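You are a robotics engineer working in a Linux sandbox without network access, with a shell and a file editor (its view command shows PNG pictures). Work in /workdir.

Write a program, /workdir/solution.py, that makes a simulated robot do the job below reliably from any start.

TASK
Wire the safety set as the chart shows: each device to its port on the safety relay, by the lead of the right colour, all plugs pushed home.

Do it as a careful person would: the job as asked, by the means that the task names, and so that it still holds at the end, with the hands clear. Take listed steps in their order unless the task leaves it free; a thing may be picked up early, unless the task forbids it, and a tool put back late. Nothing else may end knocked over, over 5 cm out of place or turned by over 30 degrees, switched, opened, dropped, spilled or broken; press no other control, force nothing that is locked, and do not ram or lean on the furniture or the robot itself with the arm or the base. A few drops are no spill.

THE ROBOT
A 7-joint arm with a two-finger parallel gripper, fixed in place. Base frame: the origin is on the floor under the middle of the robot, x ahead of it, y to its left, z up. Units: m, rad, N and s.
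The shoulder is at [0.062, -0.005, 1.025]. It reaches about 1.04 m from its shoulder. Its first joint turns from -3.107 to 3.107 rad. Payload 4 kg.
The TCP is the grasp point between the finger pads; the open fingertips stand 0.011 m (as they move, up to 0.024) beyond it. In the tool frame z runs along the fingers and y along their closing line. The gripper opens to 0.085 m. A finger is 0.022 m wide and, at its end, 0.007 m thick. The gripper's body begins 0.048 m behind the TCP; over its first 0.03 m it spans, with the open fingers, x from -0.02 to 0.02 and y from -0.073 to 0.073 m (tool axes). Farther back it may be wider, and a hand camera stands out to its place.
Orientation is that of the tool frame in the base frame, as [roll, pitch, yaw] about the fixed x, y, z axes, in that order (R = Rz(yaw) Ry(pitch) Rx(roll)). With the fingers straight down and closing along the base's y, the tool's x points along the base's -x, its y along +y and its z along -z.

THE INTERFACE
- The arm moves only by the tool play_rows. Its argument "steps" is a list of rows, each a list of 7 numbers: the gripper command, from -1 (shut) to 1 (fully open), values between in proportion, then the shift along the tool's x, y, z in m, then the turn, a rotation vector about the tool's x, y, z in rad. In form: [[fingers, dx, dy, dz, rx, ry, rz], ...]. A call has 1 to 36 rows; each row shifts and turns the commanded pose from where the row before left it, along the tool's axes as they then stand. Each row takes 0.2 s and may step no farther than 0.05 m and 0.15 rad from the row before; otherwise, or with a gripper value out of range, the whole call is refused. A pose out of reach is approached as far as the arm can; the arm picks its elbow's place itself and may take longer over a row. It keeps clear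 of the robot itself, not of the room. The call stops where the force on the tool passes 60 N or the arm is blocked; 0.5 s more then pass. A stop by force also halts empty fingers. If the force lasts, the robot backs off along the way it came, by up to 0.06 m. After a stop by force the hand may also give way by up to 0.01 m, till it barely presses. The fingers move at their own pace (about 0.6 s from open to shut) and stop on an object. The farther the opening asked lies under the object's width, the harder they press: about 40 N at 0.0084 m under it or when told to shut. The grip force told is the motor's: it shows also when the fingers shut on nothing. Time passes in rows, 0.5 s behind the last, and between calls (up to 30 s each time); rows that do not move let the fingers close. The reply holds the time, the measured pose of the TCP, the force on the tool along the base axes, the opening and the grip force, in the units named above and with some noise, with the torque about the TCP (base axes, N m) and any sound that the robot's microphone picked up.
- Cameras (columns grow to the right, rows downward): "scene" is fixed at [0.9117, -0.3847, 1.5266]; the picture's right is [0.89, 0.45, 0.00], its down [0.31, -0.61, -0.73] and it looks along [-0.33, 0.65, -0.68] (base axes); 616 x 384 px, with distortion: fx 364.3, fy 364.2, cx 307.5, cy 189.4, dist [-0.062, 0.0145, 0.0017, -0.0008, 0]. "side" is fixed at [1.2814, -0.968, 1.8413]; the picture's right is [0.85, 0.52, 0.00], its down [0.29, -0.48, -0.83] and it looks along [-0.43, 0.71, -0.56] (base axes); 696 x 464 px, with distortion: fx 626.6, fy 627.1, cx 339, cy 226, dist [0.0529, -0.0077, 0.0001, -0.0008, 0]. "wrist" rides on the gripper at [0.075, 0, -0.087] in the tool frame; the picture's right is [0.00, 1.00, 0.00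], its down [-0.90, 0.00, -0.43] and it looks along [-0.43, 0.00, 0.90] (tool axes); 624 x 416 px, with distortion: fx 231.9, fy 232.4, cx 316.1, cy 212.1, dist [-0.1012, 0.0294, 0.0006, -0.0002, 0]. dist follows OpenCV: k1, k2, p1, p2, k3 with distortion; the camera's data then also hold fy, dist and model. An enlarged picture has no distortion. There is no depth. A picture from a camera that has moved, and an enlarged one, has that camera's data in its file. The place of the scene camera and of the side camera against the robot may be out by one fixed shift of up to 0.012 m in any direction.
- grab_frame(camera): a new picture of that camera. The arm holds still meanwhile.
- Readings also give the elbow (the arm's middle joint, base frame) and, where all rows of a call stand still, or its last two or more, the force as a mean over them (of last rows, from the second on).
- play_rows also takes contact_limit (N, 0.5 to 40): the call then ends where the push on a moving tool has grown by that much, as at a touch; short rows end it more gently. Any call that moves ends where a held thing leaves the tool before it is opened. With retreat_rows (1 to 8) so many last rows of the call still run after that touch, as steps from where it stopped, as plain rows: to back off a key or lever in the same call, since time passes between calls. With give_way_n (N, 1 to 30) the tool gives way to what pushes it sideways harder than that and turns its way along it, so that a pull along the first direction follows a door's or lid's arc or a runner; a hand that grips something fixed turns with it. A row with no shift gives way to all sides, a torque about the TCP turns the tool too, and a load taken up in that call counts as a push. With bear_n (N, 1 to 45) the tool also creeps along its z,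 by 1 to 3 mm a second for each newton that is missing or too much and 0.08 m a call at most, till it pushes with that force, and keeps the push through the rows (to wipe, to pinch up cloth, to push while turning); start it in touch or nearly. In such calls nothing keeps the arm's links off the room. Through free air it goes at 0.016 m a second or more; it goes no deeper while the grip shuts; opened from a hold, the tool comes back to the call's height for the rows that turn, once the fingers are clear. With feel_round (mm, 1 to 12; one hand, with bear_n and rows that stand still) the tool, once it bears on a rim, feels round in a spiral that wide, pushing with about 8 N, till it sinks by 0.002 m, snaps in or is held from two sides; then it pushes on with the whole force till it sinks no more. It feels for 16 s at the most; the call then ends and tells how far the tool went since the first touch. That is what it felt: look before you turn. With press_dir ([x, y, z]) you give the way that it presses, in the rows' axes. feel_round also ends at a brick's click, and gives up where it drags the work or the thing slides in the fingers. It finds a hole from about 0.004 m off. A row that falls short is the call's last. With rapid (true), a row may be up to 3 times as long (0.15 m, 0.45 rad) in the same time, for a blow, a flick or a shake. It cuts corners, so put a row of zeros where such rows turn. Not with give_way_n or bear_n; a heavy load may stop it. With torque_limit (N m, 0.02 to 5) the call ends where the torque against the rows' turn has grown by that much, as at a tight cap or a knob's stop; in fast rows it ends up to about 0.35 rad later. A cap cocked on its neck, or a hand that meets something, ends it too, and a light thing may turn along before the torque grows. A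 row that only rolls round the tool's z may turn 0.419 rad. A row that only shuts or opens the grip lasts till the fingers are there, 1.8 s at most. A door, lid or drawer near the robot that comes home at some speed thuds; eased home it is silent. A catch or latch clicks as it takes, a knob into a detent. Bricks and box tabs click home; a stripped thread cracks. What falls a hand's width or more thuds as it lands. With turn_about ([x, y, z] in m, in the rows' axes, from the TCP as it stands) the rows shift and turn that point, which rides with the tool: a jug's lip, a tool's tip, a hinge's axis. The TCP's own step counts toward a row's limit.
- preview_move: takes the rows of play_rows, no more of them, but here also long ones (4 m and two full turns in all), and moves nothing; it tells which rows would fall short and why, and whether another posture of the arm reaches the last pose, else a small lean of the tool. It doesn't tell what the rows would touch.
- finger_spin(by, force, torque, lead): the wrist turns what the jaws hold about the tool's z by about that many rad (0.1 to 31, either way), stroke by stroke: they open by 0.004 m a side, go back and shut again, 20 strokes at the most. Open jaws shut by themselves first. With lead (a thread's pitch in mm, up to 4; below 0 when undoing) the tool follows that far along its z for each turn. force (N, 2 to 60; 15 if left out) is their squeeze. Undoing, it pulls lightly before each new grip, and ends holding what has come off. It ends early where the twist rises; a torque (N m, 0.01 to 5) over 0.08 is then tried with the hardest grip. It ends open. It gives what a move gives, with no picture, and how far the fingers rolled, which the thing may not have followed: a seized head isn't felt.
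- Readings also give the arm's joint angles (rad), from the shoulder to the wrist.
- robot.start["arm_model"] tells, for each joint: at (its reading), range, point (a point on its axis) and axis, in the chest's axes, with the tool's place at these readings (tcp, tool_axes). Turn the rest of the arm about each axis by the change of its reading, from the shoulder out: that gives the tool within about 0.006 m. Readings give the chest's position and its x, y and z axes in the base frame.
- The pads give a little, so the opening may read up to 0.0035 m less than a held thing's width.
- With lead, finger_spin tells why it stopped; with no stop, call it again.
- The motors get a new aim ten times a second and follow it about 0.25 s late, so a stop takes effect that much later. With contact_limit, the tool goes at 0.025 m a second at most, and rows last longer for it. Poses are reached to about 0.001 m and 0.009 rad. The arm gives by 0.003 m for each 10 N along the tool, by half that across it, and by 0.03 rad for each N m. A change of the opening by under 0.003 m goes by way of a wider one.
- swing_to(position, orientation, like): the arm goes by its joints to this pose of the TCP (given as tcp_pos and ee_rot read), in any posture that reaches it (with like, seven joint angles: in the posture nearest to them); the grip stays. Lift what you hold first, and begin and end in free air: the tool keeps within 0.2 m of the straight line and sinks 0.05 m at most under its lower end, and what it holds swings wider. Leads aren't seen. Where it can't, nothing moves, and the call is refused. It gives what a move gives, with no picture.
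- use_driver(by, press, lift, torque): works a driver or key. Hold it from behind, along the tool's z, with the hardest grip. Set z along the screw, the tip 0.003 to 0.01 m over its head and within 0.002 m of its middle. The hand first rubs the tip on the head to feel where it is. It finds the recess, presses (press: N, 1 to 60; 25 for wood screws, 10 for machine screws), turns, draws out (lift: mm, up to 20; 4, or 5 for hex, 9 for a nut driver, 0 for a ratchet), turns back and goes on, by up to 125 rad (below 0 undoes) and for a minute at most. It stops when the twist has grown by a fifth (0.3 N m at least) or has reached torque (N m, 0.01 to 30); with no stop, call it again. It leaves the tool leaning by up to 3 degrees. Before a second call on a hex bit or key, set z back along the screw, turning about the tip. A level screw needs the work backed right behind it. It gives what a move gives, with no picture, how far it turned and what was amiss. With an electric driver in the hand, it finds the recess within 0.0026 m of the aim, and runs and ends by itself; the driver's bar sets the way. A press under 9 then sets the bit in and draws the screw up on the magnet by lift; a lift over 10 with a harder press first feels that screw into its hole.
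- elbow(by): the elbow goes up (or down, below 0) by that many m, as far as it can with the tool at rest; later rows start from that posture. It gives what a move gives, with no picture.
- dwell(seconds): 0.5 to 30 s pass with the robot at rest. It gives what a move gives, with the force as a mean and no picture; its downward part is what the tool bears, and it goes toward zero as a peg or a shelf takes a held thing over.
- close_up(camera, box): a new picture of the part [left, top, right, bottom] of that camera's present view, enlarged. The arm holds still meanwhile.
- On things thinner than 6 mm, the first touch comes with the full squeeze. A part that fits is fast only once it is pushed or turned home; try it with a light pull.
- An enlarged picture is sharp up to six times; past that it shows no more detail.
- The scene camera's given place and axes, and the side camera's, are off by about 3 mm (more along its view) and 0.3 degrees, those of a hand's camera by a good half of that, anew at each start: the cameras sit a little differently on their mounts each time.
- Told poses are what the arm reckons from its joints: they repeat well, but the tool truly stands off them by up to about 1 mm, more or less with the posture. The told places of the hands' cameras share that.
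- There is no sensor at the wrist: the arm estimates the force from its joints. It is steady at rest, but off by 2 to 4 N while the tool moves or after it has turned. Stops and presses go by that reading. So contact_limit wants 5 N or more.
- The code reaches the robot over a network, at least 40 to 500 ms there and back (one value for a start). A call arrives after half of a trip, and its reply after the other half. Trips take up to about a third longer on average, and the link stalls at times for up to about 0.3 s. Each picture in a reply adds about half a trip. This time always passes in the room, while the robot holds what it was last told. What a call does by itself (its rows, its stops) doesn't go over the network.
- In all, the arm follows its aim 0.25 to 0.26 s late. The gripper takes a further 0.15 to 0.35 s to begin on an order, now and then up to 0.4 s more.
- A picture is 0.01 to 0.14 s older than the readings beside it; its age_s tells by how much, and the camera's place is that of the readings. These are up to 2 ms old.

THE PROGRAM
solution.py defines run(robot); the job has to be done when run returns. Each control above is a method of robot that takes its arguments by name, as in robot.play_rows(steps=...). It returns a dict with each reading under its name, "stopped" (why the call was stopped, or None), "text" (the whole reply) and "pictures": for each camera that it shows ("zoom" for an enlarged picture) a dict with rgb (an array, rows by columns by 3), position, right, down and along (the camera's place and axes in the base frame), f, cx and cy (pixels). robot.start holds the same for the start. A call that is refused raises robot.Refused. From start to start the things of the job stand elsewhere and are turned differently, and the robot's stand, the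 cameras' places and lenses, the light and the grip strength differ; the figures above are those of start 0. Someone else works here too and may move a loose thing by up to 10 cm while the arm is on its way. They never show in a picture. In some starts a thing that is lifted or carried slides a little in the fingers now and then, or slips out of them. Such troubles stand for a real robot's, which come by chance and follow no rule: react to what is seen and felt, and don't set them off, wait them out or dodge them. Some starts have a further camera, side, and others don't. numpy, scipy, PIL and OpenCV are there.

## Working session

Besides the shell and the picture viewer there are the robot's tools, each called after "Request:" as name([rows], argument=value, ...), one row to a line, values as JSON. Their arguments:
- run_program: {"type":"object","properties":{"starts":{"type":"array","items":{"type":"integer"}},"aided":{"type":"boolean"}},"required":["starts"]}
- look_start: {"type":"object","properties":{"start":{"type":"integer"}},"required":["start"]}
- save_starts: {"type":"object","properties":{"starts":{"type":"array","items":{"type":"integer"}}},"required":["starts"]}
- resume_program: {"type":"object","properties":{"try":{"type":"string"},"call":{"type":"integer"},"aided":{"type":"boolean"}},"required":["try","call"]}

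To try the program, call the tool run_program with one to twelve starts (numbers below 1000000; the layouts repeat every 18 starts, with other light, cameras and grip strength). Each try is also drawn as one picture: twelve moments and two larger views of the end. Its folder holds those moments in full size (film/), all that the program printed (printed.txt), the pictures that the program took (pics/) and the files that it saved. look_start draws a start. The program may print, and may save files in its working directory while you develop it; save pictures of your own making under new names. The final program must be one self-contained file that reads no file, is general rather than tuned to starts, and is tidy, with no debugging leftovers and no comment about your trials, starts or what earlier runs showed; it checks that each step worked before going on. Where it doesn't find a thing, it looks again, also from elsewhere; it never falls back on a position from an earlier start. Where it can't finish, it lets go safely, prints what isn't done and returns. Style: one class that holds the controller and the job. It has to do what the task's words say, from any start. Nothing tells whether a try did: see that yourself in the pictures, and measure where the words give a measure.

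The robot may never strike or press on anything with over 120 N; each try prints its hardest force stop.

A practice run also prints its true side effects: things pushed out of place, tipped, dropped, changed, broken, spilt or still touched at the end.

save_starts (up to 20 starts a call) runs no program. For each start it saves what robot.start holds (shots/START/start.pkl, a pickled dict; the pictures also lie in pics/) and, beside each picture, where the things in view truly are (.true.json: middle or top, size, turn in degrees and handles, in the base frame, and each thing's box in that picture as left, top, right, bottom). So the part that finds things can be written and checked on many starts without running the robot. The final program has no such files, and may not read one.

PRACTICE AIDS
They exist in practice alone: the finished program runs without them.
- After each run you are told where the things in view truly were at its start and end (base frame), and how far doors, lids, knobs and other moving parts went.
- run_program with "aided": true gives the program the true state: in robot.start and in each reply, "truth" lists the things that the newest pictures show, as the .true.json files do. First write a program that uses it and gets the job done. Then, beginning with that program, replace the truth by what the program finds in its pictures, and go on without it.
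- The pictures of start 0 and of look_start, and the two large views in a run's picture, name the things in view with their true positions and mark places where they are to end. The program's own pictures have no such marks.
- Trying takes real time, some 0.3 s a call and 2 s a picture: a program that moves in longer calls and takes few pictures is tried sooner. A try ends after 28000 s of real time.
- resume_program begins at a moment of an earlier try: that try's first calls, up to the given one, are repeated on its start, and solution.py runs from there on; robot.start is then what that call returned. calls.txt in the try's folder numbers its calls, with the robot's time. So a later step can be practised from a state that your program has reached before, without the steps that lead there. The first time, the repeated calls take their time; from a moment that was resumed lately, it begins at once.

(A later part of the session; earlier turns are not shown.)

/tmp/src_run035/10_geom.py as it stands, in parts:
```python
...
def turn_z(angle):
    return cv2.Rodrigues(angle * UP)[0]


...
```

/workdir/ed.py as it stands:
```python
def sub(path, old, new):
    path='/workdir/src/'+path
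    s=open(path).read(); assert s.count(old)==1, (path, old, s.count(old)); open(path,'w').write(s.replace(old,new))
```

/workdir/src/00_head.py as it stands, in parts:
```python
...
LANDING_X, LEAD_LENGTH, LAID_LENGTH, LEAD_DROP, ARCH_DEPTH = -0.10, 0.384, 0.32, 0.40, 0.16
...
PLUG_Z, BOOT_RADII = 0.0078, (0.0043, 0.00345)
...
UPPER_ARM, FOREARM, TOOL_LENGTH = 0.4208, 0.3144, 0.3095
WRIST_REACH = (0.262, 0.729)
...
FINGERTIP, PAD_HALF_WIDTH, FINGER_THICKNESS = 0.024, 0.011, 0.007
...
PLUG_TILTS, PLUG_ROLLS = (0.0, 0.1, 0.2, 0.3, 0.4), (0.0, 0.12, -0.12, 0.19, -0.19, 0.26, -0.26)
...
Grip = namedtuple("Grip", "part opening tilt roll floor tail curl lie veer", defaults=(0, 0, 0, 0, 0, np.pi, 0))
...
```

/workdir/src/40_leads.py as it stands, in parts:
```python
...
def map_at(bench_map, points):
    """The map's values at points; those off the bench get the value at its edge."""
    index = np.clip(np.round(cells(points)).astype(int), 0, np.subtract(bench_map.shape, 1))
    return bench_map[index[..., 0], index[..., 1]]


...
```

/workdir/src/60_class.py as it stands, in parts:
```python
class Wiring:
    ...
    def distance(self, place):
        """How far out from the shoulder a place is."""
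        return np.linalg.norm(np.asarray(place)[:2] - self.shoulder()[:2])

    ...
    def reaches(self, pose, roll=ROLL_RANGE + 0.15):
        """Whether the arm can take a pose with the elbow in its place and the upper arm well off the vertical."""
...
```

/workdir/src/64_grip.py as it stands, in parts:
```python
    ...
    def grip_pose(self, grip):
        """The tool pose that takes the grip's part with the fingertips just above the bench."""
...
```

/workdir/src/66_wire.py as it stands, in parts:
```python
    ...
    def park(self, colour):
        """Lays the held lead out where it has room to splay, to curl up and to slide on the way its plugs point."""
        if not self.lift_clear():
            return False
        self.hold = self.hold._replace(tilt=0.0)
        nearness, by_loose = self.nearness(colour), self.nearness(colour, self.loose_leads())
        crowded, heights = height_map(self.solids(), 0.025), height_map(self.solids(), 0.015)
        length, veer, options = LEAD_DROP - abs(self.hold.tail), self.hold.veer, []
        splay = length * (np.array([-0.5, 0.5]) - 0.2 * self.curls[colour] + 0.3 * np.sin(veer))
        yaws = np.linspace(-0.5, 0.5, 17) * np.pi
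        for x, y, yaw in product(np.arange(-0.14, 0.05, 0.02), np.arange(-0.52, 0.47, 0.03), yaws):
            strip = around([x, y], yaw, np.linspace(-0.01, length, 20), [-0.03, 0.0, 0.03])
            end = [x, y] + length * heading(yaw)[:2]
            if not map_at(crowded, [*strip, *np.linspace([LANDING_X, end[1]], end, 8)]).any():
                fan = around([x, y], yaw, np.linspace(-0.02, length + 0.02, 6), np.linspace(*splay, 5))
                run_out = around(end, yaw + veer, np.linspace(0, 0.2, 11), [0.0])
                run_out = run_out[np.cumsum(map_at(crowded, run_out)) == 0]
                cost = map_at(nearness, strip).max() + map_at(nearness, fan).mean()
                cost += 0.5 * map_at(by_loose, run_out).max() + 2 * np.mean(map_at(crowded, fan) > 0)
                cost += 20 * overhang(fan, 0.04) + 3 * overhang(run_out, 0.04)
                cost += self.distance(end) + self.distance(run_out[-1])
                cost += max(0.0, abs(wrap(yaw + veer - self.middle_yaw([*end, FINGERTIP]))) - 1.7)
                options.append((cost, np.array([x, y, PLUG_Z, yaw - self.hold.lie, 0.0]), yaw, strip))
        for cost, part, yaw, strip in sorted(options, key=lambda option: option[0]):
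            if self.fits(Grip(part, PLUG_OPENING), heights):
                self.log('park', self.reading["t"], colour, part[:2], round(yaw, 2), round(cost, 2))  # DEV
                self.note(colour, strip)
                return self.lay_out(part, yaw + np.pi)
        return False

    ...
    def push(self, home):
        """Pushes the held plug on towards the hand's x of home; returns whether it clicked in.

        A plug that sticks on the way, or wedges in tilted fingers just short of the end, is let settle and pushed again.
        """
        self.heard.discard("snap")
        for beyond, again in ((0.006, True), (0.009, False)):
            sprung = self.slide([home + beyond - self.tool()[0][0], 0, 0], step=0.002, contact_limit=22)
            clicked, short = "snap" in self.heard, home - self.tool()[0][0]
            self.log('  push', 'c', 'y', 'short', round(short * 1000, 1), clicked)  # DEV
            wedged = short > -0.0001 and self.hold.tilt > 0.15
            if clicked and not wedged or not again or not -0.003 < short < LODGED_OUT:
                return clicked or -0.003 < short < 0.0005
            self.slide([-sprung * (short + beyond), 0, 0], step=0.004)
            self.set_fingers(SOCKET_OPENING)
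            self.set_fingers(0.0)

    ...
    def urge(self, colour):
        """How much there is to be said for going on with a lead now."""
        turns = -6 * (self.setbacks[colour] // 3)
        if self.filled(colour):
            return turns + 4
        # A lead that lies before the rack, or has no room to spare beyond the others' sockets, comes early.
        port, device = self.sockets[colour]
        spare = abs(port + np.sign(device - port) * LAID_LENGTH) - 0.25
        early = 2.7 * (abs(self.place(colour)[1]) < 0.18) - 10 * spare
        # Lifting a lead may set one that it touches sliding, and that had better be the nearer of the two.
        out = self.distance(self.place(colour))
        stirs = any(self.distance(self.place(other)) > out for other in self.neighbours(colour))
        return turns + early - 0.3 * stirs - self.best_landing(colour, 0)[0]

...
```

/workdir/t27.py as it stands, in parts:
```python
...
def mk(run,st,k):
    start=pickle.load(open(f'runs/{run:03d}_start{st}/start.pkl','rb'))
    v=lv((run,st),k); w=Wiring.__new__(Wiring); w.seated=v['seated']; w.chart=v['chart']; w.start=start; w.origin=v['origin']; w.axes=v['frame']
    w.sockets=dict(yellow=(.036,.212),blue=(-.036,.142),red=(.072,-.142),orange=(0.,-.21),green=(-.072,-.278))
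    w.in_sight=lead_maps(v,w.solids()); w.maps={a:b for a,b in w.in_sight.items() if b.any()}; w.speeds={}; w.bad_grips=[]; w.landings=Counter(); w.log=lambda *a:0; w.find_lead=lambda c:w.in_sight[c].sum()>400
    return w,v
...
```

```bash
cd /workdir && cat src/10_geom.py src/40_leads.py; cat t35.py t27.py t37.py t32.py
```

```text
# ---------------------------------------------------------------- geometry

def turn_z(angle):
    return cv2.Rodrigues(angle * UP)[0]


def heading(yaw, pitch=0.0):
    """Unit vector with the given compass angle and rise."""
    return np.array([np.cos(yaw) * np.cos(pitch), np.sin(yaw) * np.cos(pitch), np.sin(pitch)])


def tool_axes(yaw, swing_x=0.0, swing_y=0.0):
    """Fingers down and hand camera looking towards yaw; then the fingertips swung along x and y by those angles."""
    return cv2.Rodrigues(np.array([swing_y, -swing_x, 0.0]))[0] @ turn_z(yaw) @ np.diag([-1.0, 1.0, -1.0])


def wrap(angle):
    return (angle + np.pi) % (2 * np.pi) - np.pi


def box_corners(box):
    x0, x1, y0, y1, top = box
    return np.array([[x, y, z] for x in (x0, x1) for y in (y0, y1) for z in (0.0, top)])


def project(view, points):
    """Pixel places of points; NaN for those behind the camera or far outside its field."""
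    q = (np.asarray(points) - view["eye"]) @ view["axes"].T
    depth = np.where(q[..., 2] > 1e-3, q[..., 2], np.nan)
    x, y = q[..., 0] / depth, q[..., 1] / depth
    if "dist" in view:
        k1, k2, p1, p2, k3 = view["dist"]
        r2 = np.where(x * x + y * y < 4.0, x * x + y * y, np.nan)
        k = 1 + r2 * (k1 + r2 * (k2 + r2 * k3))
        x, y = x * k + 2 * p1 * x * y + p2 * (r2 + 2 * x * x), y * k + p1 * (r2 + 2 * y * y) + 2 * p2 * x * y
    return np.stack([view["cx"] + view["f"] * x, view["cy"] + view.get("fy", view["f"]) * y], -1)


def rays(view, pixels):
    """Unit lines of sight through pixels."""
    pixels = np.asarray(pixels, float)
    xy = (pixels - [view["cx"], view["cy"]]) / [view["f"], view.get("fy", view["f"])]
    if "dist" in view:
        xy = cv2.undistortPoints(xy.reshape(-1, 1, 2), np.eye(3), np.array(view["dist"], float)).reshape(xy.shape)
    lines = xy @ view["axes"][:2] + view["axes"][2]
    return lines / np.linalg.norm(lines, axis=-1, keepdims=True)


def on_plane(view, pixels, point, normal=UP):
    lines = rays(view, pixels)
    return view["eye"] + lines * ((np.asarray(point) - view["eye"]) @ normal / (lines @ normal))[..., None]


def sample(view, points, image=None):
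    """The picture (or an image of its size) as it falls on a grid of points; zero outside it."""
    pixels = np.nan_to_num(project(view, points), nan=-9.0).astype(np.float32)
    return cv2.remap(view["rgb"] if image is None else image, pixels[..., 0], pixels[..., 1], cv2.INTER_LINEAR)


def grid(origin, down, right, rows, columns):
    """Points origin + i * down + j * right."""
    i, j = np.mgrid[:rows, :columns]
    return np.asarray(origin) + i[..., None] * np.asarray(down) + j[..., None] * np.asarray(right)


def disc(radius):
    return cv2.getStructuringElement(cv2.MORPH_ELLIPSE, (2 * int(radius) + 1,) * 2)


# ---------------------------------------------------------------- colours

def white_balance(rgb):
    """Channel gains that make the greyish part of a picture grey."""
    pixels = rgb.reshape(-1, 3)[::7].astype(np.float32)
    pixels = pixels[pixels.sum(1) > np.percentile(pixels.sum(1), 40)]
    shares = pixels / pixels.mean(1, keepdims=True)
    greyish = np.ptp(shares, axis=1) < 0.3
    return 1 / np.median(shares[greyish] if greyish.sum() > 100 else shares, axis=0)


def colour_mask(rgb, colour, saturation=0.4):
    hue, sat, value = cv2.split(cv2.cvtColor(rgb, cv2.COLOR_RGB2HSV))
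    low, high = HUES[colour]
    return (((hue - low) % 360 < (high - low) % 360) & (sat > saturation) & (value * sat > 0.05)).astype(np.uint8)


def tint(rgb, colour):
    """How strongly each pixel shows the colour."""
    hue, saturation, value = cv2.split(cv2.cvtColor(rgb, cv2.COLOR_RGB2HSV))
    low, high = HUES[colour]
    half = (high - low) % 360 / 2
    off_hue = np.abs((hue - low - half + 180) % 360 - 180)
    return saturation * value * np.clip((half + 6 - off_hue) / 6, 0, 1)


# ---------------------------------------------------------------- maps of the bench, a cell to the millimetre

def cells(points):
    return (np.asarray(points)[..., :2] - BENCH[::2]) * 1000


def blank_map():
    return np.zeros(np.round(cells(BENCH[1::2])).astype(int), np.uint8)


def bench_points(height):
    return grid([*BENCH[::2], height], [0.001, 0, 0], [0, 0.001, 0], *blank_map().shape)


def map_at(bench_map, points):
    """The map's values at points; those off the bench get the value at its edge."""
    index = np.clip(np.round(cells(points)).astype(int), 0, np.subtract(bench_map.shape, 1))
    return bench_map[index[..., 0], index[..., 1]]


def overhang(points, margin):
    """How far the points come within a margin of the bench's edge, or go beyond it."""
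    return max(0.0, margin + np.maximum(BENCH[::2] - points, points - BENCH[1::2]).max())


def fill(bench_map, points, value=1):
    """Marks the area that the points span."""
    cv2.fillConvexPoly(bench_map, cv2.convexHull(np.round(cells(points)[:, ::-1]).astype(np.int32)), value)


def around(place, yaw, along, across):
    """The points (x, y) at every pair of distances along and across a direction from a place."""
    along, across = (values.ravel() for values in np.meshgrid(along, across))
    cos, sin = np.cos(yaw)[..., None], np.sin(yaw)[..., None]
    return np.asarray(place)[..., None, :2] + np.stack([along * cos - across * sin, along * sin + across * cos], -1)


def lead_maps(view, solids):
    """Where on the bench the view shows each colour, leaving out what the solids cover."""
    picture = cv2.GaussianBlur(sample(view, bench_points(0.006)), (0, 0), 0.8)
    hidden, eye = blank_map(), view["eye"]
    for corners in solids:
        fill(hidden, eye + (corners - eye) * ((eye[2] - 0.006) / np.maximum(eye[2] - corners[:, 2:], 0.02)))
    hidden = cv2.dilate(hidden, disc(5))
    hidden[[*range(6), *range(-6, 0)]] = hidden[:, [*range(6), *range(-6, 0)]] = 1
    maps = {}
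    for colour in HUES:
        strength = tint(picture, colour)
        shown = colour_mask(picture, colour, 0.16) & (strength > 0.42 * cv2.dilate(strength, disc(4))) & (1 - hidden)
        _, labels, stats, _ = cv2.connectedComponentsWithStats(shown)
        maps[colour] = ((stats[labels, cv2.CC_STAT_AREA] > 60) & (labels > 0)).astype(np.uint8)
    return maps


# ---------------------------------------------------------------- plugs and cables

def find_plugs(lead_map):
    """Poses (x, y, z, yaw, pitch) of the plugs in a map: a thick body with a boot behind and bare metal ahead."""
    zones = ((1.0, np.linspace(-0.0115, 0.0115, 7), np.linspace(-0.006, 0.006, 5)),
             (0.5, np.linspace(-0.028, -0.016, 5), [-0.001, 0.001]),
             (-1.0, [0.0175, 0.0195, 0.022], np.linspace(-0.006, 0.006, 5)),
             (-0.3, [-0.022, -0.019], [-0.009, 0.009]),
             (-0.5, np.linspace(-0.012, 0.012, 5), [-0.011, -0.010, 0.010, 0.011]))
    soft = cv2.GaussianBlur(lead_map.astype(np.float32), (0, 0), 1.0)
    labels, count = ndimage.label(cv2.distanceTransform(lead_map, cv2.DIST_L2, 5) > 5.2)
    found = []
    for middle in ndimage.center_of_mass(labels > 0, labels, range(1, count + 1)):
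        x, y, yaw = *(np.divide(middle, 1000) + BENCH[::2]), 0.0
        for shift, turns in ((0.002, np.arange(-np.pi, np.pi, 0.2)), (0.0005, np.linspace(-0.15, 0.15, 11))):
            shifts = shift * np.arange(-3, 4)
            tries = np.stack(np.meshgrid(x + shifts, y + shifts, yaw + turns), -1).reshape(-1, 3)
            scores = sum(weight * map_at(soft, around(tries, tries[:, 2], along, across)).mean(1)
                         for weight, along, across in zones)
            x, y, yaw = tries[np.argmax(scores)]
        found.append((scores.max(), np.array([x, y, PLUG_Z, yaw, 0.0])))
    plugs = []
    for score, plug in sorted(found, key=lambda option: -option[0]):
        apart = [np.abs((plug - better)[:3] @ turn_z(better[3])) for better in plugs]
        if score > 0.95 and all(along > 0.032 or across > 0.011 for along, across, _ in apart):
            plugs.append(plug)
    return plugs[:2]


def find_cable(lead_map):
    """Poses (x, y, z, yaw, pitch) along the single, fairly straight stretches of cable in a map."""
    depth = cv2.distanceTransform(lead_map, cv2.DIST_L2, 5)
    marked = np.argwhere(lead_map)
    stretches = []
    for cell in np.argwhere((depth >= cv2.dilate(depth, disc(1))) & (depth > 1.3) & (depth < 4.5)):
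        if all(np.linalg.norm(cells(stretch) - cell) > 7 for stretch in stretches):
            near = marked[np.linalg.norm(marked - cell, axis=1) < 14]
            spreads, directions = np.linalg.eigh(np.cov(near.T))
            if spreads[0] < 7 and spreads[1] > 45:
                x, y = near.mean(0) / 1000 + BENCH[::2]
                stretches.append(np.array([x, y, CABLE_RADIUS, np.arctan2(*directions[::-1, 1]), 0.0]))
    return stretches


def follow_cable(lead_map, place, yaw):
    """The trail of a cable from the boot of a plug that faces yaw, as steps."""
    soft = cv2.GaussianBlur(lead_map.astype(np.float32), (0, 0), 2.0)
    turns, trail, first_yaw = np.linspace(-0.7, 0.7, 15), [], yaw
    for length in np.arange(-BOOT_END, LEAD_LENGTH + BOOT_END, 0.005):
        trail.append(Step(length, place, yaw, abs(yaw - first_yaw)))
        behind = around(place, yaw + turns, [-0.005, -0.008, -0.012], [0.0])
        scores = map_at(soft, behind).mean(1) - 0.15 * np.abs(turns)
        if scores.max() < 0.12:
            break
        yaw += turns[scores.argmax()]
        place = place - 0.005 * heading(yaw)[:2]
    return trail


def to_other_plug(trail):
    return [Step(LEAD_LENGTH - length, place, yaw + np.pi, abs(yaw - trail[-1].yaw)) for length, place, yaw, _ in trail]


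def loose_trail(lead_map, plugs):
    """The trails of a loose lead's halves to their plugs, followed from those that are seen."""
    trails = [follow_cable(lead_map, plug[:2] + BOOT_END * heading(plug[3])[:2], plug[3]) for plug in plugs]
    return [step for trail in trails for step in trail + to_other_plug(trail) if step.length <= LEAD_LENGTH / 2]


def tethered_trail(lead_map, y):
    """The trail of a lead to its free plug, followed from the socket at y; empty if it runs over the bench's edge."""
    points = np.argwhere(lead_map) / 1000 + BENCH[::2]
    trail = follow_cable(lead_map, points[np.linalg.norm(points - [BOOT_END - NUT_END, y], axis=1).argmin()], 0.0)
    return to_other_plug(trail) if trail[-1].place[0] > BENCH[0] + 0.018 else []


def plug_edges(pose, eye):
    """Lines on a plug that show as edges from the eye: seven round its coloured part, then two across the metal."""
    axis = heading(*pose[3:])
    sight = eye - pose[:3]
    near = sight - (sight @ axis) * axis
    near /= np.linalg.norm(near)
    rim = 135 if (sight + BODY_END * axis) @ axis < 0 else 45
    tip = 0 if (sight - PIN_END * axis) @ axis < 0 else 180
    body, nut, pin = PLUG_RADIUS, NUT_RADIUS - 0.0001, PIN_RADIUS
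    right = [((0.011, body, 87), (-0.011, body, 87)), ((-BODY_END, body, 90), (-BODY_END, body, rim)),
             ((-0.018, BOOT_RADII[0], 88), (-0.023, BOOT_RADII[1], 88))]
    left = [np.multiply(line[::-1], [1, 1, -1]) for line in right]
    across = [((at, radius, turn - 55), (at, radius, turn + 55))
              for at, radius, turn in ((BODY_END, body, 0), (NUT_END, nut, 0), (PIN_END, pin, tip))]
    lines = np.array([np.linspace(*ends, 9) for ends in right + left + across])
    along, radius, degrees = lines.transpose(2, 0, 1)[..., None]
    angle = np.radians(degrees)
    return pose[:3] + along * axis + radius * (np.cos(angle) * near + np.sin(angle) * np.cross(axis, near))


def fit_plug(view, colour, guess, spread, held=False):
    """The plug pose near the guess whose edges match the picture, and the share of them that do."""
    scale = view["f"] / ((guess[:3] - view["eye"]) @ view["axes"][2])
    coloured, bright = (cv2.GaussianBlur(image, (0, 0), max(0.7, 0.00015 * scale))
                        for image in (tint(view["rgb"], colour), view["rgb"].max(2)))
    pose = np.array(guess, float)
    for reach in (0.004, 0.0025, 0.0015, 0.0008):
        # Fingers hide the sides of a held plug; its faint tip is only sought once the rest is placed.
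        lines = [1, 2, 4, 5, 6, 7] + [0, 3] * (not held) + [8] * (reach < 0.002)
        pixels = project(view, plug_edges(pose, view["eye"])[lines])
        normals = np.gradient(pixels, axis=1)[..., ::-1] * [1, -1]
        normals /= np.linalg.norm(normals, axis=-1, keepdims=True)
        offsets = np.linspace(-reach, reach, 81)
        places = (pixels[..., None, :] + normals[..., None, :] * offsets[:, None] * scale).astype(np.float32)
        profiles = [cv2.remap(coloured if line < 7 else bright, at, None, cv2.INTER_LINEAR,
                              borderMode=cv2.BORDER_REPLICATE) for line, at in zip(lines, np.nan_to_num(places))]
        slopes = np.gradient(profiles, axis=2)
        strength = np.array([-slope if line < 7 else np.abs(slope) for line, slope in zip(lines, slopes)])
        strength = ndimage.gaussian_filter1d(strength, 1.0, axis=1) * np.exp(-0.5 * (offsets / reach) ** 2)
        found = pixels + normals * offsets[strength.argmax(2)][..., None] * scale
        clear = strength.max(2) / (offsets[1] - offsets[0]) > 15

        def misses(p):
            gaps = np.sum((project(view, plug_edges(p, view["eye"])[lines]) - found) * normals, -1)
            return np.nan_to_num(gaps / scale / 0.0003) * clear

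        pose = least_squares(lambda p: np.append(np.arcsinh(misses(p)), 2 * np.arcsinh((p - guess) / spread / 2)),
                             pose, x_scale=spread).x
    global DBG; DBG = found, clear, misses(pose)  # DEV
    return pose, np.mean(clear & (np.abs(misses(pose)) < 1.5))


def plug_standout(view, colour, y):
    """How far the plug of that colour stands out of the socket at y; infinite if it isn't there."""
    outs, lag = np.arange(-0.002, 0.030, 0.00025), 3
    edge = plug_edges(np.array([-NUT_END, y, SOCKET_Z, 0.0, 0.0]), view["eye"])[6]
    coloured = cv2.GaussianBlur(tint(view["rgb"], colour), (0, 0), 1.0)
    profiles = sample(view, edge[:, None] - outs[:, None] * heading(0.0), coloured)
    level = np.percentile(profiles[:, outs > 0.012], 60)
    rises = np.sort(profiles[:, 2 * lag:] - profiles[:, :-2 * lag], axis=0)[-4]
    edges = outs[lag:-lag][(rises > 0.15 * level) & (rises >= ndimage.maximum_filter1d(rises, 9))]
    return edges[0] if level > 0.08 and len(edges) and edges[0] < 0.011 else np.inf


# ---------------------------------------------------------------- room for the hand

def height_map(solids, margin):
    """How high things stand on each cell of the bench, with a margin round them; the bench's rim counts as a wall."""
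    heights = blank_map().astype(np.float32)
    for corners in sorted(solids, key=lambda corners: corners[:, 2].max()):
        fill(heights, corners, corners[:, 2].max() + margin)
    heights[-1] = heights[:, -1] = 1.0
    return cv2.dilate(heights, disc(1000 * margin))


def hand_points(opening):
    """Points all through the hand, in the tool frame."""
    parts = []
    for x0, x1, half, widens, z0, z1 in HAND_BOXES:
        half += widens * opening / 2
        spans = [np.linspace(low, high, int((high - low) / 0.012) + 2)
                 for low, high in ((x0, x1), (-half, half), (z0, z1))]
        parts.append(np.stack(np.meshgrid(*spans), -1).reshape(-1, 3))
    return np.concatenate(parts)


def clutter_map(lead_maps):
    """Where anything of the leads lies, the bare metal of their plugs included."""
    clutter = blank_map()
    for lead_map in lead_maps:
        clutter |= lead_map
        for plug in find_plugs(lead_map):
            fill(clutter, around(plug, plug[3], [0, NUT_END], [-NUT_RADIUS, NUT_RADIUS]))
            fill(clutter, around(plug, plug[3], [0, PIN_END], [-PIN_RADIUS, PIN_RADIUS]))
    return clutter


def bare_width(own, others, part):
    """How wide the bench is bare across a plug or a stretch of cable, where the fingers would stand."""
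    across = np.arange(0.0, 0.04, 0.001)
    along = np.linspace(-1, 1, 14) * (PAD_HALF_WIDTH + 0.002)
    sides = np.array([around(part, part[3], along, side * across).reshape(len(across), -1, 2) for side in (-1, 1)])
    own, others = (map_at(clutter, sides).sum((0, 2)) for clutter in (own, others))
    return 2 * np.append(across[others + own * (across > OWN_WIDTH / 2) > 1], across[-1])[0]


def middle_of(lead_map):
    return np.argwhere(lead_map).mean(0) / 1000 + BENCH[::2]


def moved(lead_map, shift):
    return ndimage.shift(lead_map, 1000 * shift, order=0) if np.any(shift) else lead_map


def differ(before, after):
    """Whether each of two maps shows a good piece of a lead where the other doesn't."""
    return all(np.sum(one > cv2.dilate(other, disc(2))) > 200 for one, other in ((before, after), (after, before)))


def cropped(lead_map, place, reach):
    window = blank_map()
    fill(window, around(place, 0.0, [-reach, reach], [-reach, reach]))
    return lead_map & window


def shift_between(before, after):
    """The small shift (x, y) that best lays one map over another."""
    overlap = cv2.matchTemplate(np.pad(after, 35), before, cv2.TM_CCORR)
    return (np.array(np.unravel_index(overlap.argmax(), overlap.shape)) - 35) / 1000


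def nearness_map(lead_maps):
    """For each cell of the bench, 1 on any of the leads, falling to 0 at 5 cm from them."""
    bare = 1 - np.maximum.reduce([blank_map(), *lead_maps])
    return np.clip(1 - cv2.distanceTransform(bare, cv2.DIST_L2, 5) / 50, 0, 1)


# ---------------------------------------------------------------- grips and their costs

def curl_at(part, middle):
    """To which side of a part a lead with that middle curls back by itself, from -1 (right) to 1 (left)."""
    return np.clip((middle - part[:2]) @ heading(part[3] + np.pi / 2)[:2] / 0.025, -1, 1)


def plug_grips(plugs, own, others):
    """Grips on the plugs, with their costs: best upright and roomy."""
    for plug in plugs:
        width, curl = bare_width(own, others, plug), curl_at(plug, middle_of(own))
        for tilt, roll in product(PLUG_TILTS, PLUG_ROLLS):
            opening = min(PLUG_OPENING if abs(roll) < 0.15 else SOCKET_OPENING, width - 2 * FINGER_THICKNESS - 0.002)
            if opening > LEAST_PLUG_OPENING:
                yield 0.8 * tilt + 1.5 * abs(roll) - 5 * min(width, 0.06), Grip(plug, opening, tilt, roll, curl=curl)


def shallow_grips(plugs):
    """Grips on plugs that lie among cables, with the fingertips passing over those."""
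    for plug, tilt in product(plugs, PLUG_TILTS[:2]):
        yield 0.6 + tilt, Grip(plug, SOCKET_OPENING + 0.002, tilt, floor=2 * CABLE_RADIUS + 0.0005)


def cable_holds(trail, own, others, widest):
    """Ways to set the fingers on a lead's cable: (cost, part, opening, the trail's step there or None)."""
    for stretch, skew in product(find_cable(own), CABLE_SKEWS):
        width = bare_width(own, others, stretch + [0, 0, 0, skew, 0])
        steps = [step for step in trail if np.linalg.norm(step.place - stretch[:2]) < 0.005]
        steps.sort(key=lambda step: step.length)
        clear = steps and steps[-1].length < steps[0].length + 0.04
        openings = {min(most, width - 2 * FINGER_THICKNESS - 0.004) for most in (widest, CABLE_OPENING)}
        for opening, turn in product(openings, (0.0, np.pi)):
            if opening > 0.014 + 0.02 * abs(skew):
                cost = abs(skew) + 10 * (widest - opening) - 5 * min(width, 0.06)
                yield cost, stretch + [0, 0, 0, turn + skew, 0], opening, steps[0] if clear else None


def leads_to_socket(part, y):
    """Whether a stretch of cable heads for the plug in the socket at y from close by."""
    along, across, _ = ([BOOT_END - NUT_END, y, 0.0] - part[:3]) @ turn_z(part[3])
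    return 0 < along < 0.12 and abs(across) < 0.03


def reeling_grips(holds, middle):
    """Grips on the cable from which to reel a plug in, with their costs: best just behind it, with no bend between."""
    for (cost, part, opening, step), tilt in product(holds, PLUG_TILTS):
        faces_plug = step and np.cos(step.yaw - part[3]) > 0
        if faces_plug and 0.04 < step.length < LONGEST_TAIL and opening > LEAST_PLUG_OPENING:
            cost += 0.25 + 0.8 * tilt + 2 * abs(step.length - 0.06) + max(0.0, step.bend - 0.5)
            yield cost, Grip(part, opening, tilt, tail=step.length, curl=curl_at(part, middle))


def nearby_grips(holds, grip):
    """Grips on the cable that can stand in for a planned one, with their costs: best where least has to change."""
    for (cost, part, opening, _), tip in product(holds, (0.0, 0.1, 0.2)):
        turn, tilt = wrap(part[3] - grip.part[3]), grip.tilt + np.copysign(tip, grip.tilt)
        if abs(turn) < 1.0 and opening > LEAST_PLUG_OPENING and abs(tilt) < CABLE_TILTS[-1] + 0.01:
            cost += 25 * np.linalg.norm(part[:2] - grip.part[:2]) + 0.7 * abs(turn) + 2 * tip
            yield cost, grip._replace(part=np.array([*part[:3], grip.part[3] + turn, 0.0]), opening=opening, tilt=tilt)


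def carrying_grips(holds, middle, plugs):
    """Grips on the cable by which to carry the lead elsewhere, with their costs: best at its middle."""
    for (cost, part, opening, step), tilt in product(holds, CABLE_TILTS):
        length = step.length if step else LEAD_LENGTH / 2
        lie = np.arctan2(*(middle - part[:2])[::-1]) - part[3]
        veer = np.angle(sum(np.exp(1j * (plug[3] - part[3] - lie)) for plug in plugs))
        cost += 0.6 * abs(tilt) + 6 * abs(length - LEAD_LENGTH / 2) + 0.3 * (step is None) * (1 - abs(np.sin(lie)))
        yield cost, Grip(part, opening, tilt, tail=-length, lie=lie, veer=veer)
from t27 import *
import time
w,v=mk(35,314,99); v2=lv((35,314),100)
for f,n in ((lambda:lead_maps(v2,w.solids()),'maps'),(lambda:find_cable(w.in_sight['green']),'cable'),(lambda:moved(w.in_sight['green'],np.array([.01,.01])),'moved'),(lambda:height_map(w.solids(),0.005),'heights'),(lambda:find_plugs(w.in_sight['green']),'plugs'),(lambda:w.best_landing('green',0),'landing')):
    t=time.process_time(); f(); print(n,round(time.process_time()-t,3))
w.speeds={'green':np.array([.0048,-.0014])}
t=time.process_time(); print(w.find_grip('green')); print(time.process_time()-t)
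import cProfile,pstats
cProfile.run("w.find_grip('green')",'/tmp/p'); pstats.Stats('/tmp/p').sort_stats('cumtime').print_stats(12)
# why no direct plug grip on loose leads?
from dv import *
ims=[]
def mk(run,st,k):
    start=pickle.load(open(f'runs/{run:03d}_start{st}/start.pkl','rb'))
    v=lv((run,st),k); w=Wiring.__new__(Wiring); w.seated=v['seated']; w.chart=v['chart']; w.start=start; w.origin=v['origin']; w.axes=v['frame']
    w.sockets=dict(yellow=(.036,.212),blue=(-.036,.142),red=(.072,-.142),orange=(0.,-.21),green=(-.072,-.278))
    w.in_sight=lead_maps(v,w.solids()); w.maps={a:b for a,b in w.in_sight.items() if b.any()}; w.speeds={}; w.bad_grips=[]; w.landings=Counter(); w.log=lambda *a:0; w.find_lead=lambda c:w.in_sight[c].sum()>400
    return w,v
if __name__=='__main__':
  run=int(sys.argv[1])
  for st in map(int,sys.argv[2:]):
    k=None; L=open(f'runs/{run:03d}_start{st}/log.txt').read().splitlines()
    for n,l in enumerate(L):
        if l.startswith('watch'): k=int(l.split()[1])
        if l.startswith("grip") and float(l.split()[1])<1200:
            c=l.split()[2]
            if 'True' in l and float(L[n+1].split()[-3])==0: continue
            w,v=mk(run,st,k)
            if w.filled(c): continue
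            own=w.in_sight[c]; others=clutter_map(w.in_sight[o] for o in HUES if o!=c)
            plugs=find_plugs(own); g=w.find_grip(c)
            print(st,k,c,'->',g and (np.round(g.part[:4],2),np.round(g[1:6],3)))
            H=height_map(w.solids(),0.007)
            for p in plugs:
                gs=[g for _,g in plug_grips([p],own,others)]
                print('    plug',np.round(p[:4],2),'dist %.3f'%w.distance(p),'rel %.2f'%wrap(p[3]-w.bearing(p)),'width %.3f'%bare_width(own,others,p),len(gs),'reach',sum(w.reaches(w.grip_pose(g)) for g in gs),'fit',sum(w.fits(g,H) for g in gs))
            im=bgr(sample(v,bench_points(0.006))); px=lambda p:tuple(np.round(cells(p)[::-1]).astype(int).tolist())
            for p in plugs: cv2.arrowedLine(im,px(p[:3]),px(p[:3]+.03*heading(p[3])),(255,255,0),1)
            if g: cv2.arrowedLine(im,px(g.part[:3]),px(g.part[:3]+.03*heading(g.part[3])),(255,0,255),2)
            ctr=middle_of(own) if own.any() else np.zeros(2)
            i=int(np.clip(cells(ctr)[0],160,470)); j=int(np.clip(cells(ctr)[1],170,1060)); im=np.ascontiguousarray(im[i-160:i+160,j-170:j+170][::-1,::-1])
            cv2.putText(im,f'{st}:{k} {c}',(3,20),0,.6,(255,0,255),2); ims.append(im)
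  show(ims[:32],6,255)
# touching pairs and the order
from t27 import *
import re
seen=set()
for d in sorted(glob.glob('runs/03[035]_start*')+glob.glob('runs/028_start*'),reverse=True):
    run,st=int(d[5:8]),int(d.split('start')[1])
    if st%18 in seen: continue
    seen.add(st%18)
    L=open(d+'/log.txt').read(); order=[]
    for c in re.findall(r'\npick \S+ (\w+)',L):
        if c[0] not in order: order.append(c[0])
    L=L[:L.index('STEP')]; ks=[int(k) for k in re.findall(r'watch (\d+)',L)]
    w,v=mk(run,st,ks[0]); w.maps={}; w.setbacks=Counter()
    for k in ks:
        for c,m in lead_maps(lv((run,st),k),w.solids()).items():
            if m.sum()>max(400,w.maps[c].sum() if c in w.maps else 0): w.maps[c]=m
    out=[]
    for c in w.maps:
        for o in w.neighbours(c):
            P=find_plugs(w.maps[o]); h=np.mean([heading(p[3])[:2] for p in P],0) if P else np.zeros(2)
            out.append(f"lift {c[0]}->{o[0]} d {w.distance(w.place(o)):.2f}>{w.distance(w.place(o)+.25*h):.2f}")
    print(st%18,st,''.join(order),{c[0]:round(float(w.urge(c)),2) for c in w.sockets},out)
# where would carrying parks go now?
from t27 import *
import re, importlib.util
s=importlib.util.spec_from_file_location('A','/tmp/sol033.py'); A=importlib.util.module_from_spec(s); s.loader.exec_module(A)
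ims=[]
for d in sorted(glob.glob('runs/028_start*')+glob.glob('runs/03[03]_start*')):
    run,st=int(d[5:8]),int(d.split('start')[1]); L=open(d+'/log.txt').read().splitlines(); ks=[]
    if len(sys.argv)>1 and str(st) not in sys.argv[1:]: continue
    for n,l in enumerate(L):
        if l.startswith('watch'): ks.append(int(l.split()[1]))
        if l.startswith('pick'):
            nums=[float(x) for x in re.findall(r'-?\d+\.?\d*(?:e-?\d+)?',l)]; pk=(ks[-1],l.split()[2],np.array(nums[1:5]),nums[9],nums[11])
        if l.startswith('park') and pk[3]<0:
            k0,c,part,tail,lie=pk
            w,v=mk(run,st,k0); plugs=find_plugs(w.in_sight[c]); veer=np.angle(sum(np.exp(1j*(p[3]-part[3]-lie)) for p in plugs))
            maps={}
            for k in ks[-8:]:
                for cc,m in lead_maps(lv((run,st),k),w.solids()).items():
                    if m.sum()>2500 or (cc not in maps and m.sum()>400): maps[cc]=m
            w.maps=maps
            for cc,(a,b) in w.sockets.items():
                if a in w.seated and b in w.seated: w.note(cc,[[x,y] for x in (0.0,-ARCH_DEPTH) for y in (a,b)])
            out=[]; im=np.full((*blank_map().shape,3),200,np.uint8); im[height_map(w.solids(),0.001)>0]=120
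            for cc,m in w.maps.items(): im[m>0]=COL[cc]
            px=lambda p:tuple(np.round(cells(p)[::-1]).astype(int).tolist())
            for M,col in ((A,(0,0,0)),(sys.modules['solution'],(255,0,255))):
                u=M.Wiring.__new__(M.Wiring); u.__dict__.update(w.__dict__); u.maps=dict(w.maps); u.curls=Counter(); u.reading={'t':0}
                u.hold=M.Hold(0.017,0,tail,lie) if M is A else M.Hold(0.017,0,tail,lie,veer)
                u.lift_clear=lambda:True; u.lay_out=lambda *a:True; got=[]; u.log=lambda *a:got.append(a); u.park(c)
                p,yaw,cost=got[0][3:]; out.append((np.round(p,2).tolist(),yaw,cost)); e=p+(LEAD_DROP+tail)*heading(yaw)[:2]
                cv2.line(im,px(p),px(e),col,5); cv2.arrowedLine(im,px(e),px(e+.08*heading(yaw+veer)[:2]),col,4)
            print(run,st,st%18,c,'veer %.2f'%veer,*[f'{a} {b:.2f} {c_:.2f} |' for a,b,c_ in out])
            im=np.ascontiguousarray(im[::-1,::-1]); cv2.putText(im,f'{st} {c}',(3,50),0,2,(255,0,255),3); ims.append(im)
show(ims,4,330)
```

```bash
cd /workdir && ./build.sh >/dev/null; cat > t38.py <<'E'
# the quick pre-check in fits never rejects what reaches accepts
from t27 import *
w,v=mk(35,314,99)
rng=np.random.default_rng(0); bad=0; ok=0; cut=0; worst=0
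for _ in range(6000):
    part=np.array([rng.uniform(-.24,.39),rng.uniform(-.65,.58),PLUG_Z,rng.uniform(-np.pi,np.pi),0])
    g=Grip(part,0.028,rng.uniform(-.8,.8),rng.choice(PLUG_ROLLS))
    lean=(TOOL_LENGTH + FINGERTIP) * np.sin([g.tilt, g.roll, 0.0]) @ turn_z(-g.part[3])
    d=w.distance(g.part[:3]-lean); pre=d>WRIST_REACH[1]+0.02
    r=w.reaches(w.grip_pose(g)); ok+=r; cut+=pre; bad+=r and pre
    if r: worst=max(worst,d)
print(ok,cut,bad,worst)
E
python3 t38.py; python3 t35.py 2>&1 | head -12; sed -n 165,216p src/60_class.py; sed -n 1,32p src/66_wire.py; python3 t37.py
```

```text
2844 2506 0 0.7292084709590345
maps 0.448
cable 0.066
moved 0.01
heights 0.01
plugs 0.069
landing 0.02
Grip(part=array([ 0.2289, -0.5487,  0.0021,  5.1966,  0.    ]), opening=0.038, tilt=np.float64(0.8), roll=0, floor=0, tail=-0.192, curl=0, lie=np.float64(-5.190013428216395), veer=np.float64(-3.023183287514102))
1.4233129970000002
Wed Dec 23 14:05:17 2026    /tmp/p

         954992 function calls in 2.019 seconds

        up = np.cross(right, wrist - self.shoulder()) / np.linalg.norm(wrist - self.shoulder())
        elbow = (self.reading["elbow"] - self.origin) @ self.axes - self.shoulder()
        return np.arctan2(elbow @ right, elbow @ up), np.hypot(elbow @ right, elbow @ up) * up[2]

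    def set_elbow(self):
        """Brings the elbow back to its place once it has drifted, unless it has crossed over."""
        swing, highest = self.elbow_swing()
        if swing > 0.05 and abs(swing - ELBOW_SWING) > 0.3:
            self.reading = self.robot.elbow(by=float(highest * (np.cos(ELBOW_SWING) - np.cos(swing))))
            self.trace()  # DEV
            self.log('  elbow', round(swing, 2), round(self.elbow_swing()[0], 2))  # DEV

    def rise(self):
        """Goes up to the safe height, and takes the working posture anew if the elbow or the wrist has crossed over."""
        if self.tool()[0][2] < SAFE_Z - 0.01:
            self.slide([0, 0, SAFE_Z - self.tool()[0][2]], still=0)
        if self.tool()[0][2] > SAFE_Z - 0.05 and (self.elbow_swing()[0] < 0.05 or self.reading["joint angles"][5] > 0):
            self.log('  FLIP', self.reading["t"])  # DEV
            self.flip_wrist(self.bearing(self.tool()[0]))

    def travel(self, target):
        """Takes the empty hand up to the safe height, across to above the target, and down to it."""
        self.rise()
        arrived = self.tool()[0][2] > SAFE_Z - 0.05 and self.go(target + [0, 0, max(0.0, SAFE_Z - target[2]), 0, 0, 0])
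        self.set_elbow()
        return arrived and (target[2] >= SAFE_Z or self.go(target))

    def set_fingers(self, opening):
        self.opening = opening
        self.play([], still=4)

    def arm_pose(self, joints):
        """The tool's place and axes in the base frame at the given joint angles."""
        model = self.start["arm_model"]
        rotation, shift = np.eye(3), np.array(self.start["chest position"])
        changes = np.subtract(joints, model["at"])
        for point, axis, change in zip(np.array(model["point"]), np.array(model["axis"]), changes):
            turn = Rotation.from_rotvec(axis * change).as_matrix()
            rotation, shift = rotation @ turn, shift + rotation @ (point - turn @ point)
        return rotation @ model["tcp"] + shift, rotation @ np.array(model["tool_axes"]).T

    def flip_wrist(self, bearing):
        """Turns the wrist over, so that the last joint is mid-range when the camera is on the robot's side."""
        for wrist in ([0.55, 0.25, 2.6], [0.55 - np.pi, -0.25, 2.6 - np.pi]):
            joints = [bearing - 0.6, 0.1, -0.7, 1.85, *wrist]
            position, axes = self.arm_pose(joints)
            self.reading = self.robot.swing_to(position=position.tolist(), like=joints,
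                                               orientation=Rotation.from_matrix(axes).as_euler("xyz").tolist())
            self.trace()  # DEV
        position = self.tool()[0]
        self.play([(position, tool_axes(*self.pose(position, self.bearing(position), 0.8)[3:]))])

    # ------------------------------------------------------------ laying a lead out

    def lift_clear(self):
        """Lifts the held lead straight up till it hangs free, and carries it round the rack's end to the front."""
        here = self.present_pose()
        x, y = here[:2] - max(0.0, self.distance(here) - 0.78) * heading(self.bearing(here))[:2]
        way = [here + [0, 0, max(0.0, SAFE_Z - here[2]), 0, 0, 0], np.array([max(x, -0.14), y, HANG_Z, *here[3:]])]
        if x > -0.05:
            y = y if x < -0.02 else max(y, 0.33) if y > 0 else min(y, -0.40)
            way += [np.array([x, y, HANG_Z, *here[3:]]), np.array([LANDING_X, y, HANG_Z, *here[3:]])]
        return self.go(*way, gently=True) and self.holds_any()

    def lay_out(self, finish, yaw, end=None):
        """Lets the hanging lead's end down and draws it towards yaw up to the finish, so that it trails and lies still.

        The fingers then go on to the pose end, or down to the bench.
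        """
        self.set_elbow()
        drop = LEAD_DROP - abs(self.hold.tail)
        foot = self.pose([*finish[:2], 0.0], yaw + np.pi - self.hold.lie, self.hold.tilt)
        way = [foot + [*drop * (along - 1) * heading(yaw)[:2], drop * height, 0, 0, 0] for along, height in LAYING_PATH]
        above = np.array([*way[0][:2], HANG_Z, *way[0][3:]])
        in_front = np.array([min(above[0], LANDING_X), *above[1:]])
        return (self.go(in_front, above, way[0], step=0.045, gently=True, still=3)
                and self.go(*way[1:], foot + [0, 0, 0.05, 0, 0, 0] if end is None else end, step=0.025, gently=True))

    def let_go(self, colour):
        """Opens the fingers, on the bench if they hold something, and rises."""
        here = self.present_pose()
        if self.holds_any():
            self.slide([0, 0, min(0.0, 0.03 - here[2])], step=0.005, contact_limit=8)
        elif here[2] > 0.03:
8 332 orbyg {'y': -1.36, 'b': -0.34, 'r': -0.1, 'o': 1.7, 'g': -1.42} ['lift r->o d 0.44>0.44', 'lift o->r d 0.67>0.91', 'lift y->g d 0.79>0.98', 'lift g->y d 0.76>0.85']
15 321 orbyg {'y': -1.12, 'b': -0.34, 'r': -1.07, 'o': 2.0, 'g': -1.42} ['lift r->b d 0.72>0.84', 'lift b->r d 0.70>0.91']
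0 306 orbyg {'y': -1.06, 'b': -1.0, 'r': -0.59, 'o': 2.0, 'g': -1.62} []
16 286 orbyg {'y': -2.32, 'b': -1.44, 'r': -0.84, 'o': 1.0, 'g': -1.54} ['lift r->b d 0.62>0.87', 'lift y->g d 0.72>0.96', 'lift g->y d 0.59>0.73', 'lift b->r d 0.48>0.70']
3 273 orbyg {'y': -1.12, 'b': -0.34, 'r': -0.1, 'o': 2.0, 'g': -1.51} []
14 248 orbyg {'y': -1.82, 'b': -0.83, 'r': -0.01, 'o': 0.72, 'g': -2.35} ['lift r->o d 0.39>0.39', 'lift o->r d 0.50>0.74', 'lift y->g d 0.62>0.74', 'lift g->y d 0.61>0.78']
10 244 orbyg {'y': -2.1, 'b': -1.38, 'r': -0.62, 'o': 1.0, 'g': -2.22} ['lift r->b d 0.79>0.96', 'lift b->r d 0.63>0.85']
6 240 orbyg {'y': -1.96, 'b': -0.73, 'r': -0.79, 'o': 0.7, 'g': -1.42} ['lift r->o d 0.50>0.50', 'lift r->b d 0.71>0.92', 'lift o->r d 0.59>0.84', 'lift b->r d 0.59>0.84']
2 236 orbyg {'y': -2.47, 'b': -0.56, 'r': -0.83, 'o': 2.0, 'g': -1.42} ['lift y->g d 0.72>0.95', 'lift g->y d 0.68>0.86']
1 235 orbyg {'y': -2.08, 'b': -1.31, 'r': -0.86, 'o': 2.0, 'g': -2.63} ['lift r->b d 0.60>0.73', 'lift b->r d 0.65>0.83']
17 233 orbyg {'y': -1.06, 'b': -0.34, 'r': -0.28, 'o': 2.0, 'g': -1.42} ['lift r->b d 0.68>0.91', 'lift b->r d 0.63>0.86']
13 229 orbyg {'y': -1.15, 'b': -0.4, 'r': -0.01, 'o': 1.2, 'g': -1.42} ['lift r->o d 0.42>0.42', 'lift o->r d 0.60>0.84']
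12 228 orbyg {'y': -2.25, 'b': -0.34, 'r': -0.08, 'o': 2.0, 'g': -1.61} []
11 227 orbyg {'y': -1.59, 'b': -0.88, 'r': -0.4, 'o': 2.0, 'g': -1.42} []
9 225 orbyg {'y': -1.67, 'b': -0.98, 'r': -0.56, 'o': 2.0, 'g': -1.42} []
7 223 orbyg {'y': -1.15, 'b': -0.34, 'r': -0.28, 'o': 1.88, 'g': -1.72} ['lift r->b d 0.73>0.95', 'lift y->g d 0.77>0.90', 'lift g->y d 0.78>0.78', 'lift b->r d 0.57>0.82']
5 221 orbyg {'y': -1.76, 'b': -1.0, 'r': -0.31, 'o': 2.0, 'g': -1.42} ['lift r->b d 0.70>0.91', 'lift b->r d 0.59>0.75']
4 220 orbyg {'y': -1.08, 'b': -0.64, 'r': 0.02, 'o': 2.0, 'g': -1.42} ['lift r->b d 0.55>0.71', 'lift b->r d 0.56>0.81']
```

```bash
cd /workdir && cp -r src /tmp/src_pre036 && python3 - <<'E'
from ed import sub
sub('66_wire.py', "                run_out = run_out[np.cumsum(map_at(crowded, run_out)) == 0]\n", "")
sub('66_wire.py', "spare = abs(port + np.sign(device - port) * LAID_LENGTH) - 0.25", "spare = min(abs(port + np.sign(device - port) * LAID_LENGTH) - 0.25, 0.12)")
sub('66_wire.py', "A plug that sticks on the way, or wedges in tilted fingers just short of the end, is let settle and pushed again.", "A plug that sticks on the way, or wedges in tilted fingers near the end, is let settle and pushed again.")
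E
./build.sh final && python3 chk.py 120 | tail -5; ./build.sh; python3 t37.py | cut -c1-90; cat src/90_dev.py; cat L
```

```text
unused local turn in connect_second
unused globals set()
undefined attrs set()
unused set()
long lines []
8 332 orbyg {'y': -1.36, 'b': -0.34, 'r': -0.1, 'o': 1.7, 'g': -1.2} ['lift r->o d 0.44>0.
15 321 orbyg {'y': -1.12, 'b': -0.34, 'r': -1.07, 'o': 2.0, 'g': -1.2} ['lift r->b d 0.72>
0 306 orbyg {'y': -1.06, 'b': -1.0, 'r': -0.59, 'o': 2.0, 'g': -1.4} []
16 286 orbyg {'y': -2.32, 'b': -1.44, 'r': -0.84, 'o': 1.0, 'g': -1.32} ['lift r->b d 0.62
3 273 orbyg {'y': -1.12, 'b': -0.34, 'r': -0.1, 'o': 2.0, 'g': -1.29} []
14 248 orbyg {'y': -1.82, 'b': -0.83, 'r': -0.01, 'o': 0.72, 'g': -2.13} ['lift r->o d 0.3
10 244 orbyg {'y': -2.1, 'b': -1.38, 'r': -0.62, 'o': 1.0, 'g': -2.0} ['lift r->b d 0.79>0
6 240 orbyg {'y': -1.96, 'b': -0.73, 'r': -0.79, 'o': 0.7, 'g': -1.2} ['lift r->o d 0.50>0
2 236 orbyg {'y': -2.47, 'b': -0.56, 'r': -0.83, 'o': 2.0, 'g': -1.2} ['lift y->g d 0.72>0
1 235 orbyg {'y': -2.08, 'b': -1.31, 'r': -0.86, 'o': 2.0, 'g': -2.41} ['lift r->b d 0.60>
17 233 orbyg {'y': -1.06, 'b': -0.34, 'r': -0.28, 'o': 2.0, 'g': -1.2} ['lift r->b d 0.68>
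13 229 orbyg {'y': -1.15, 'b': -0.4, 'r': -0.01, 'o': 1.2, 'g': -1.2} ['lift r->o d 0.42>0
12 228 orbyg {'y': -2.25, 'b': -0.34, 'r': -0.08, 'o': 2.0, 'g': -1.39} []
11 227 orbyg {'y': -1.59, 'b': -0.88, 'r': -0.4, 'o': 2.0, 'g': -1.2} []
9 225 orbyg {'y': -1.67, 'b': -0.98, 'r': -0.56, 'o': 2.0, 'g': -1.2} []
7 223 orbyg {'y': -1.15, 'b': -0.34, 'r': -0.28, 'o': 1.88, 'g': -1.5} ['lift r->b d 0.73>
5 221 orbyg {'y': -1.76, 'b': -1.0, 'r': -0.31, 'o': 2.0, 'g': -1.2} ['lift r->b d 0.70>0.
4 220 orbyg {'y': -1.08, 'b': -0.64, 'r': 0.02, 'o': 2.0, 'g': -1.2} ['lift r->b d 0.55>0.

    dumps = 0
    def dump(self, view, tag=''):
        import pickle
        self.dumps += 1
        v = dict(view, rgb=np.clip(view['rgb'] * 240, 0, 255).astype(np.uint8), origin=self.origin, frame=self.axes, shoulder=self.shoulder(), t=self.reading['t'], seated=dict(self.seated), chart=self.chart)
        v['rgb'] = cv2.imencode('.png', v['rgb'])[1]
        pickle.dump(v, open(f'v{self.dumps:03d}.pkl', 'wb'))

    def trace(self, aim=None):
        import pickle
        L = self.reading
        if L['t'] > DEV_LIMIT: raise KeyboardInterrupt('dev limit')
        p, R = self.tool()
        extra = [l[:170] for l in L['text'].split('\n') if l.split(':')[0] not in ('t', 'truth', 'tcp_pos', 'ee_rot', 'force', 'ft_torque', 'finger_gap', 'grip_force', 'joint angles', 'elbow', 'chest position', 'chest axes', "joints allow a turn about the tool's z of", 'mean force')]
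        self.log('  .', self.dumps, L['t'], np.round(p, 4), 'err', None if aim is None else np.round(1000 * (p - aim), 1), 'ang', np.round(self.present_pose()[3:], 3), 'F', np.round(np.array(L['force']) @ self.axes, 1), 'gap', L['finger_gap'], 'J', np.round(L['joint angles'], 1), *extra)
        with open('states.pkl', 'ab') as f:
            pickle.dump((L['t'], {k: (tuple(v) if k == 'hold' else v) for k, v in self.__dict__.items() if k not in ('robot', 'start', 'lens', 'reading', 'face_views', 'in_sight', 'maps')}), f)
        if not hasattr(self, 'saved'):
            self.saved = True
            pickle.dump(dict(self.start), open('start.pkl', 'wb'))

    def log(self, *a):
        np.set_printoptions(precision=4, suppress=True, linewidth=250)
        with open('log.txt', 'a') as f: print(*a, file=f)

    def truth(self):
        if not self.start.get('truth'): return
        reply = self.robot.grab_frame(camera='scene')
        self.view(reply['pictures']['scene'], 'scene')
        T = reply.get('truth') or []
        T = T['things'] if isinstance(T, dict) else T
        self.log('T', self.dumps, self.reading['t'], *[t['name'][0] + '%.2f,%.2f' % tuple(((np.array(t['centre']) - self.origin) @ self.axes)[:2]) for t in T if t['name'].endswith(' plug')])
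#!/bin/bash
python3 $([ $1 -le 25 ] && echo lg.py || echo lg2.py) "$@" | sed -E 's/ elbow ([0-9.-]*) ([0-9.-]*)//g; s/ !![0-9]+ +stopped in row [0-9]*: the force on the tool changed by as much as was asked; the commanded po?/ TOUCH/g; s/ o28//g; s/ t0\.0//g; s/np.int64//g; s/(~[0-9.]+ ){3,}(~[0-9.]+ ~[0-9.]+)/~~ \2/g; s/ insp#[0-9]+ [a-z]+ [0-9.-]+ out1\.[0-9] fit(0\.[89][0-9]*|1.0)//g' | cut -c1-${W:-300}
```

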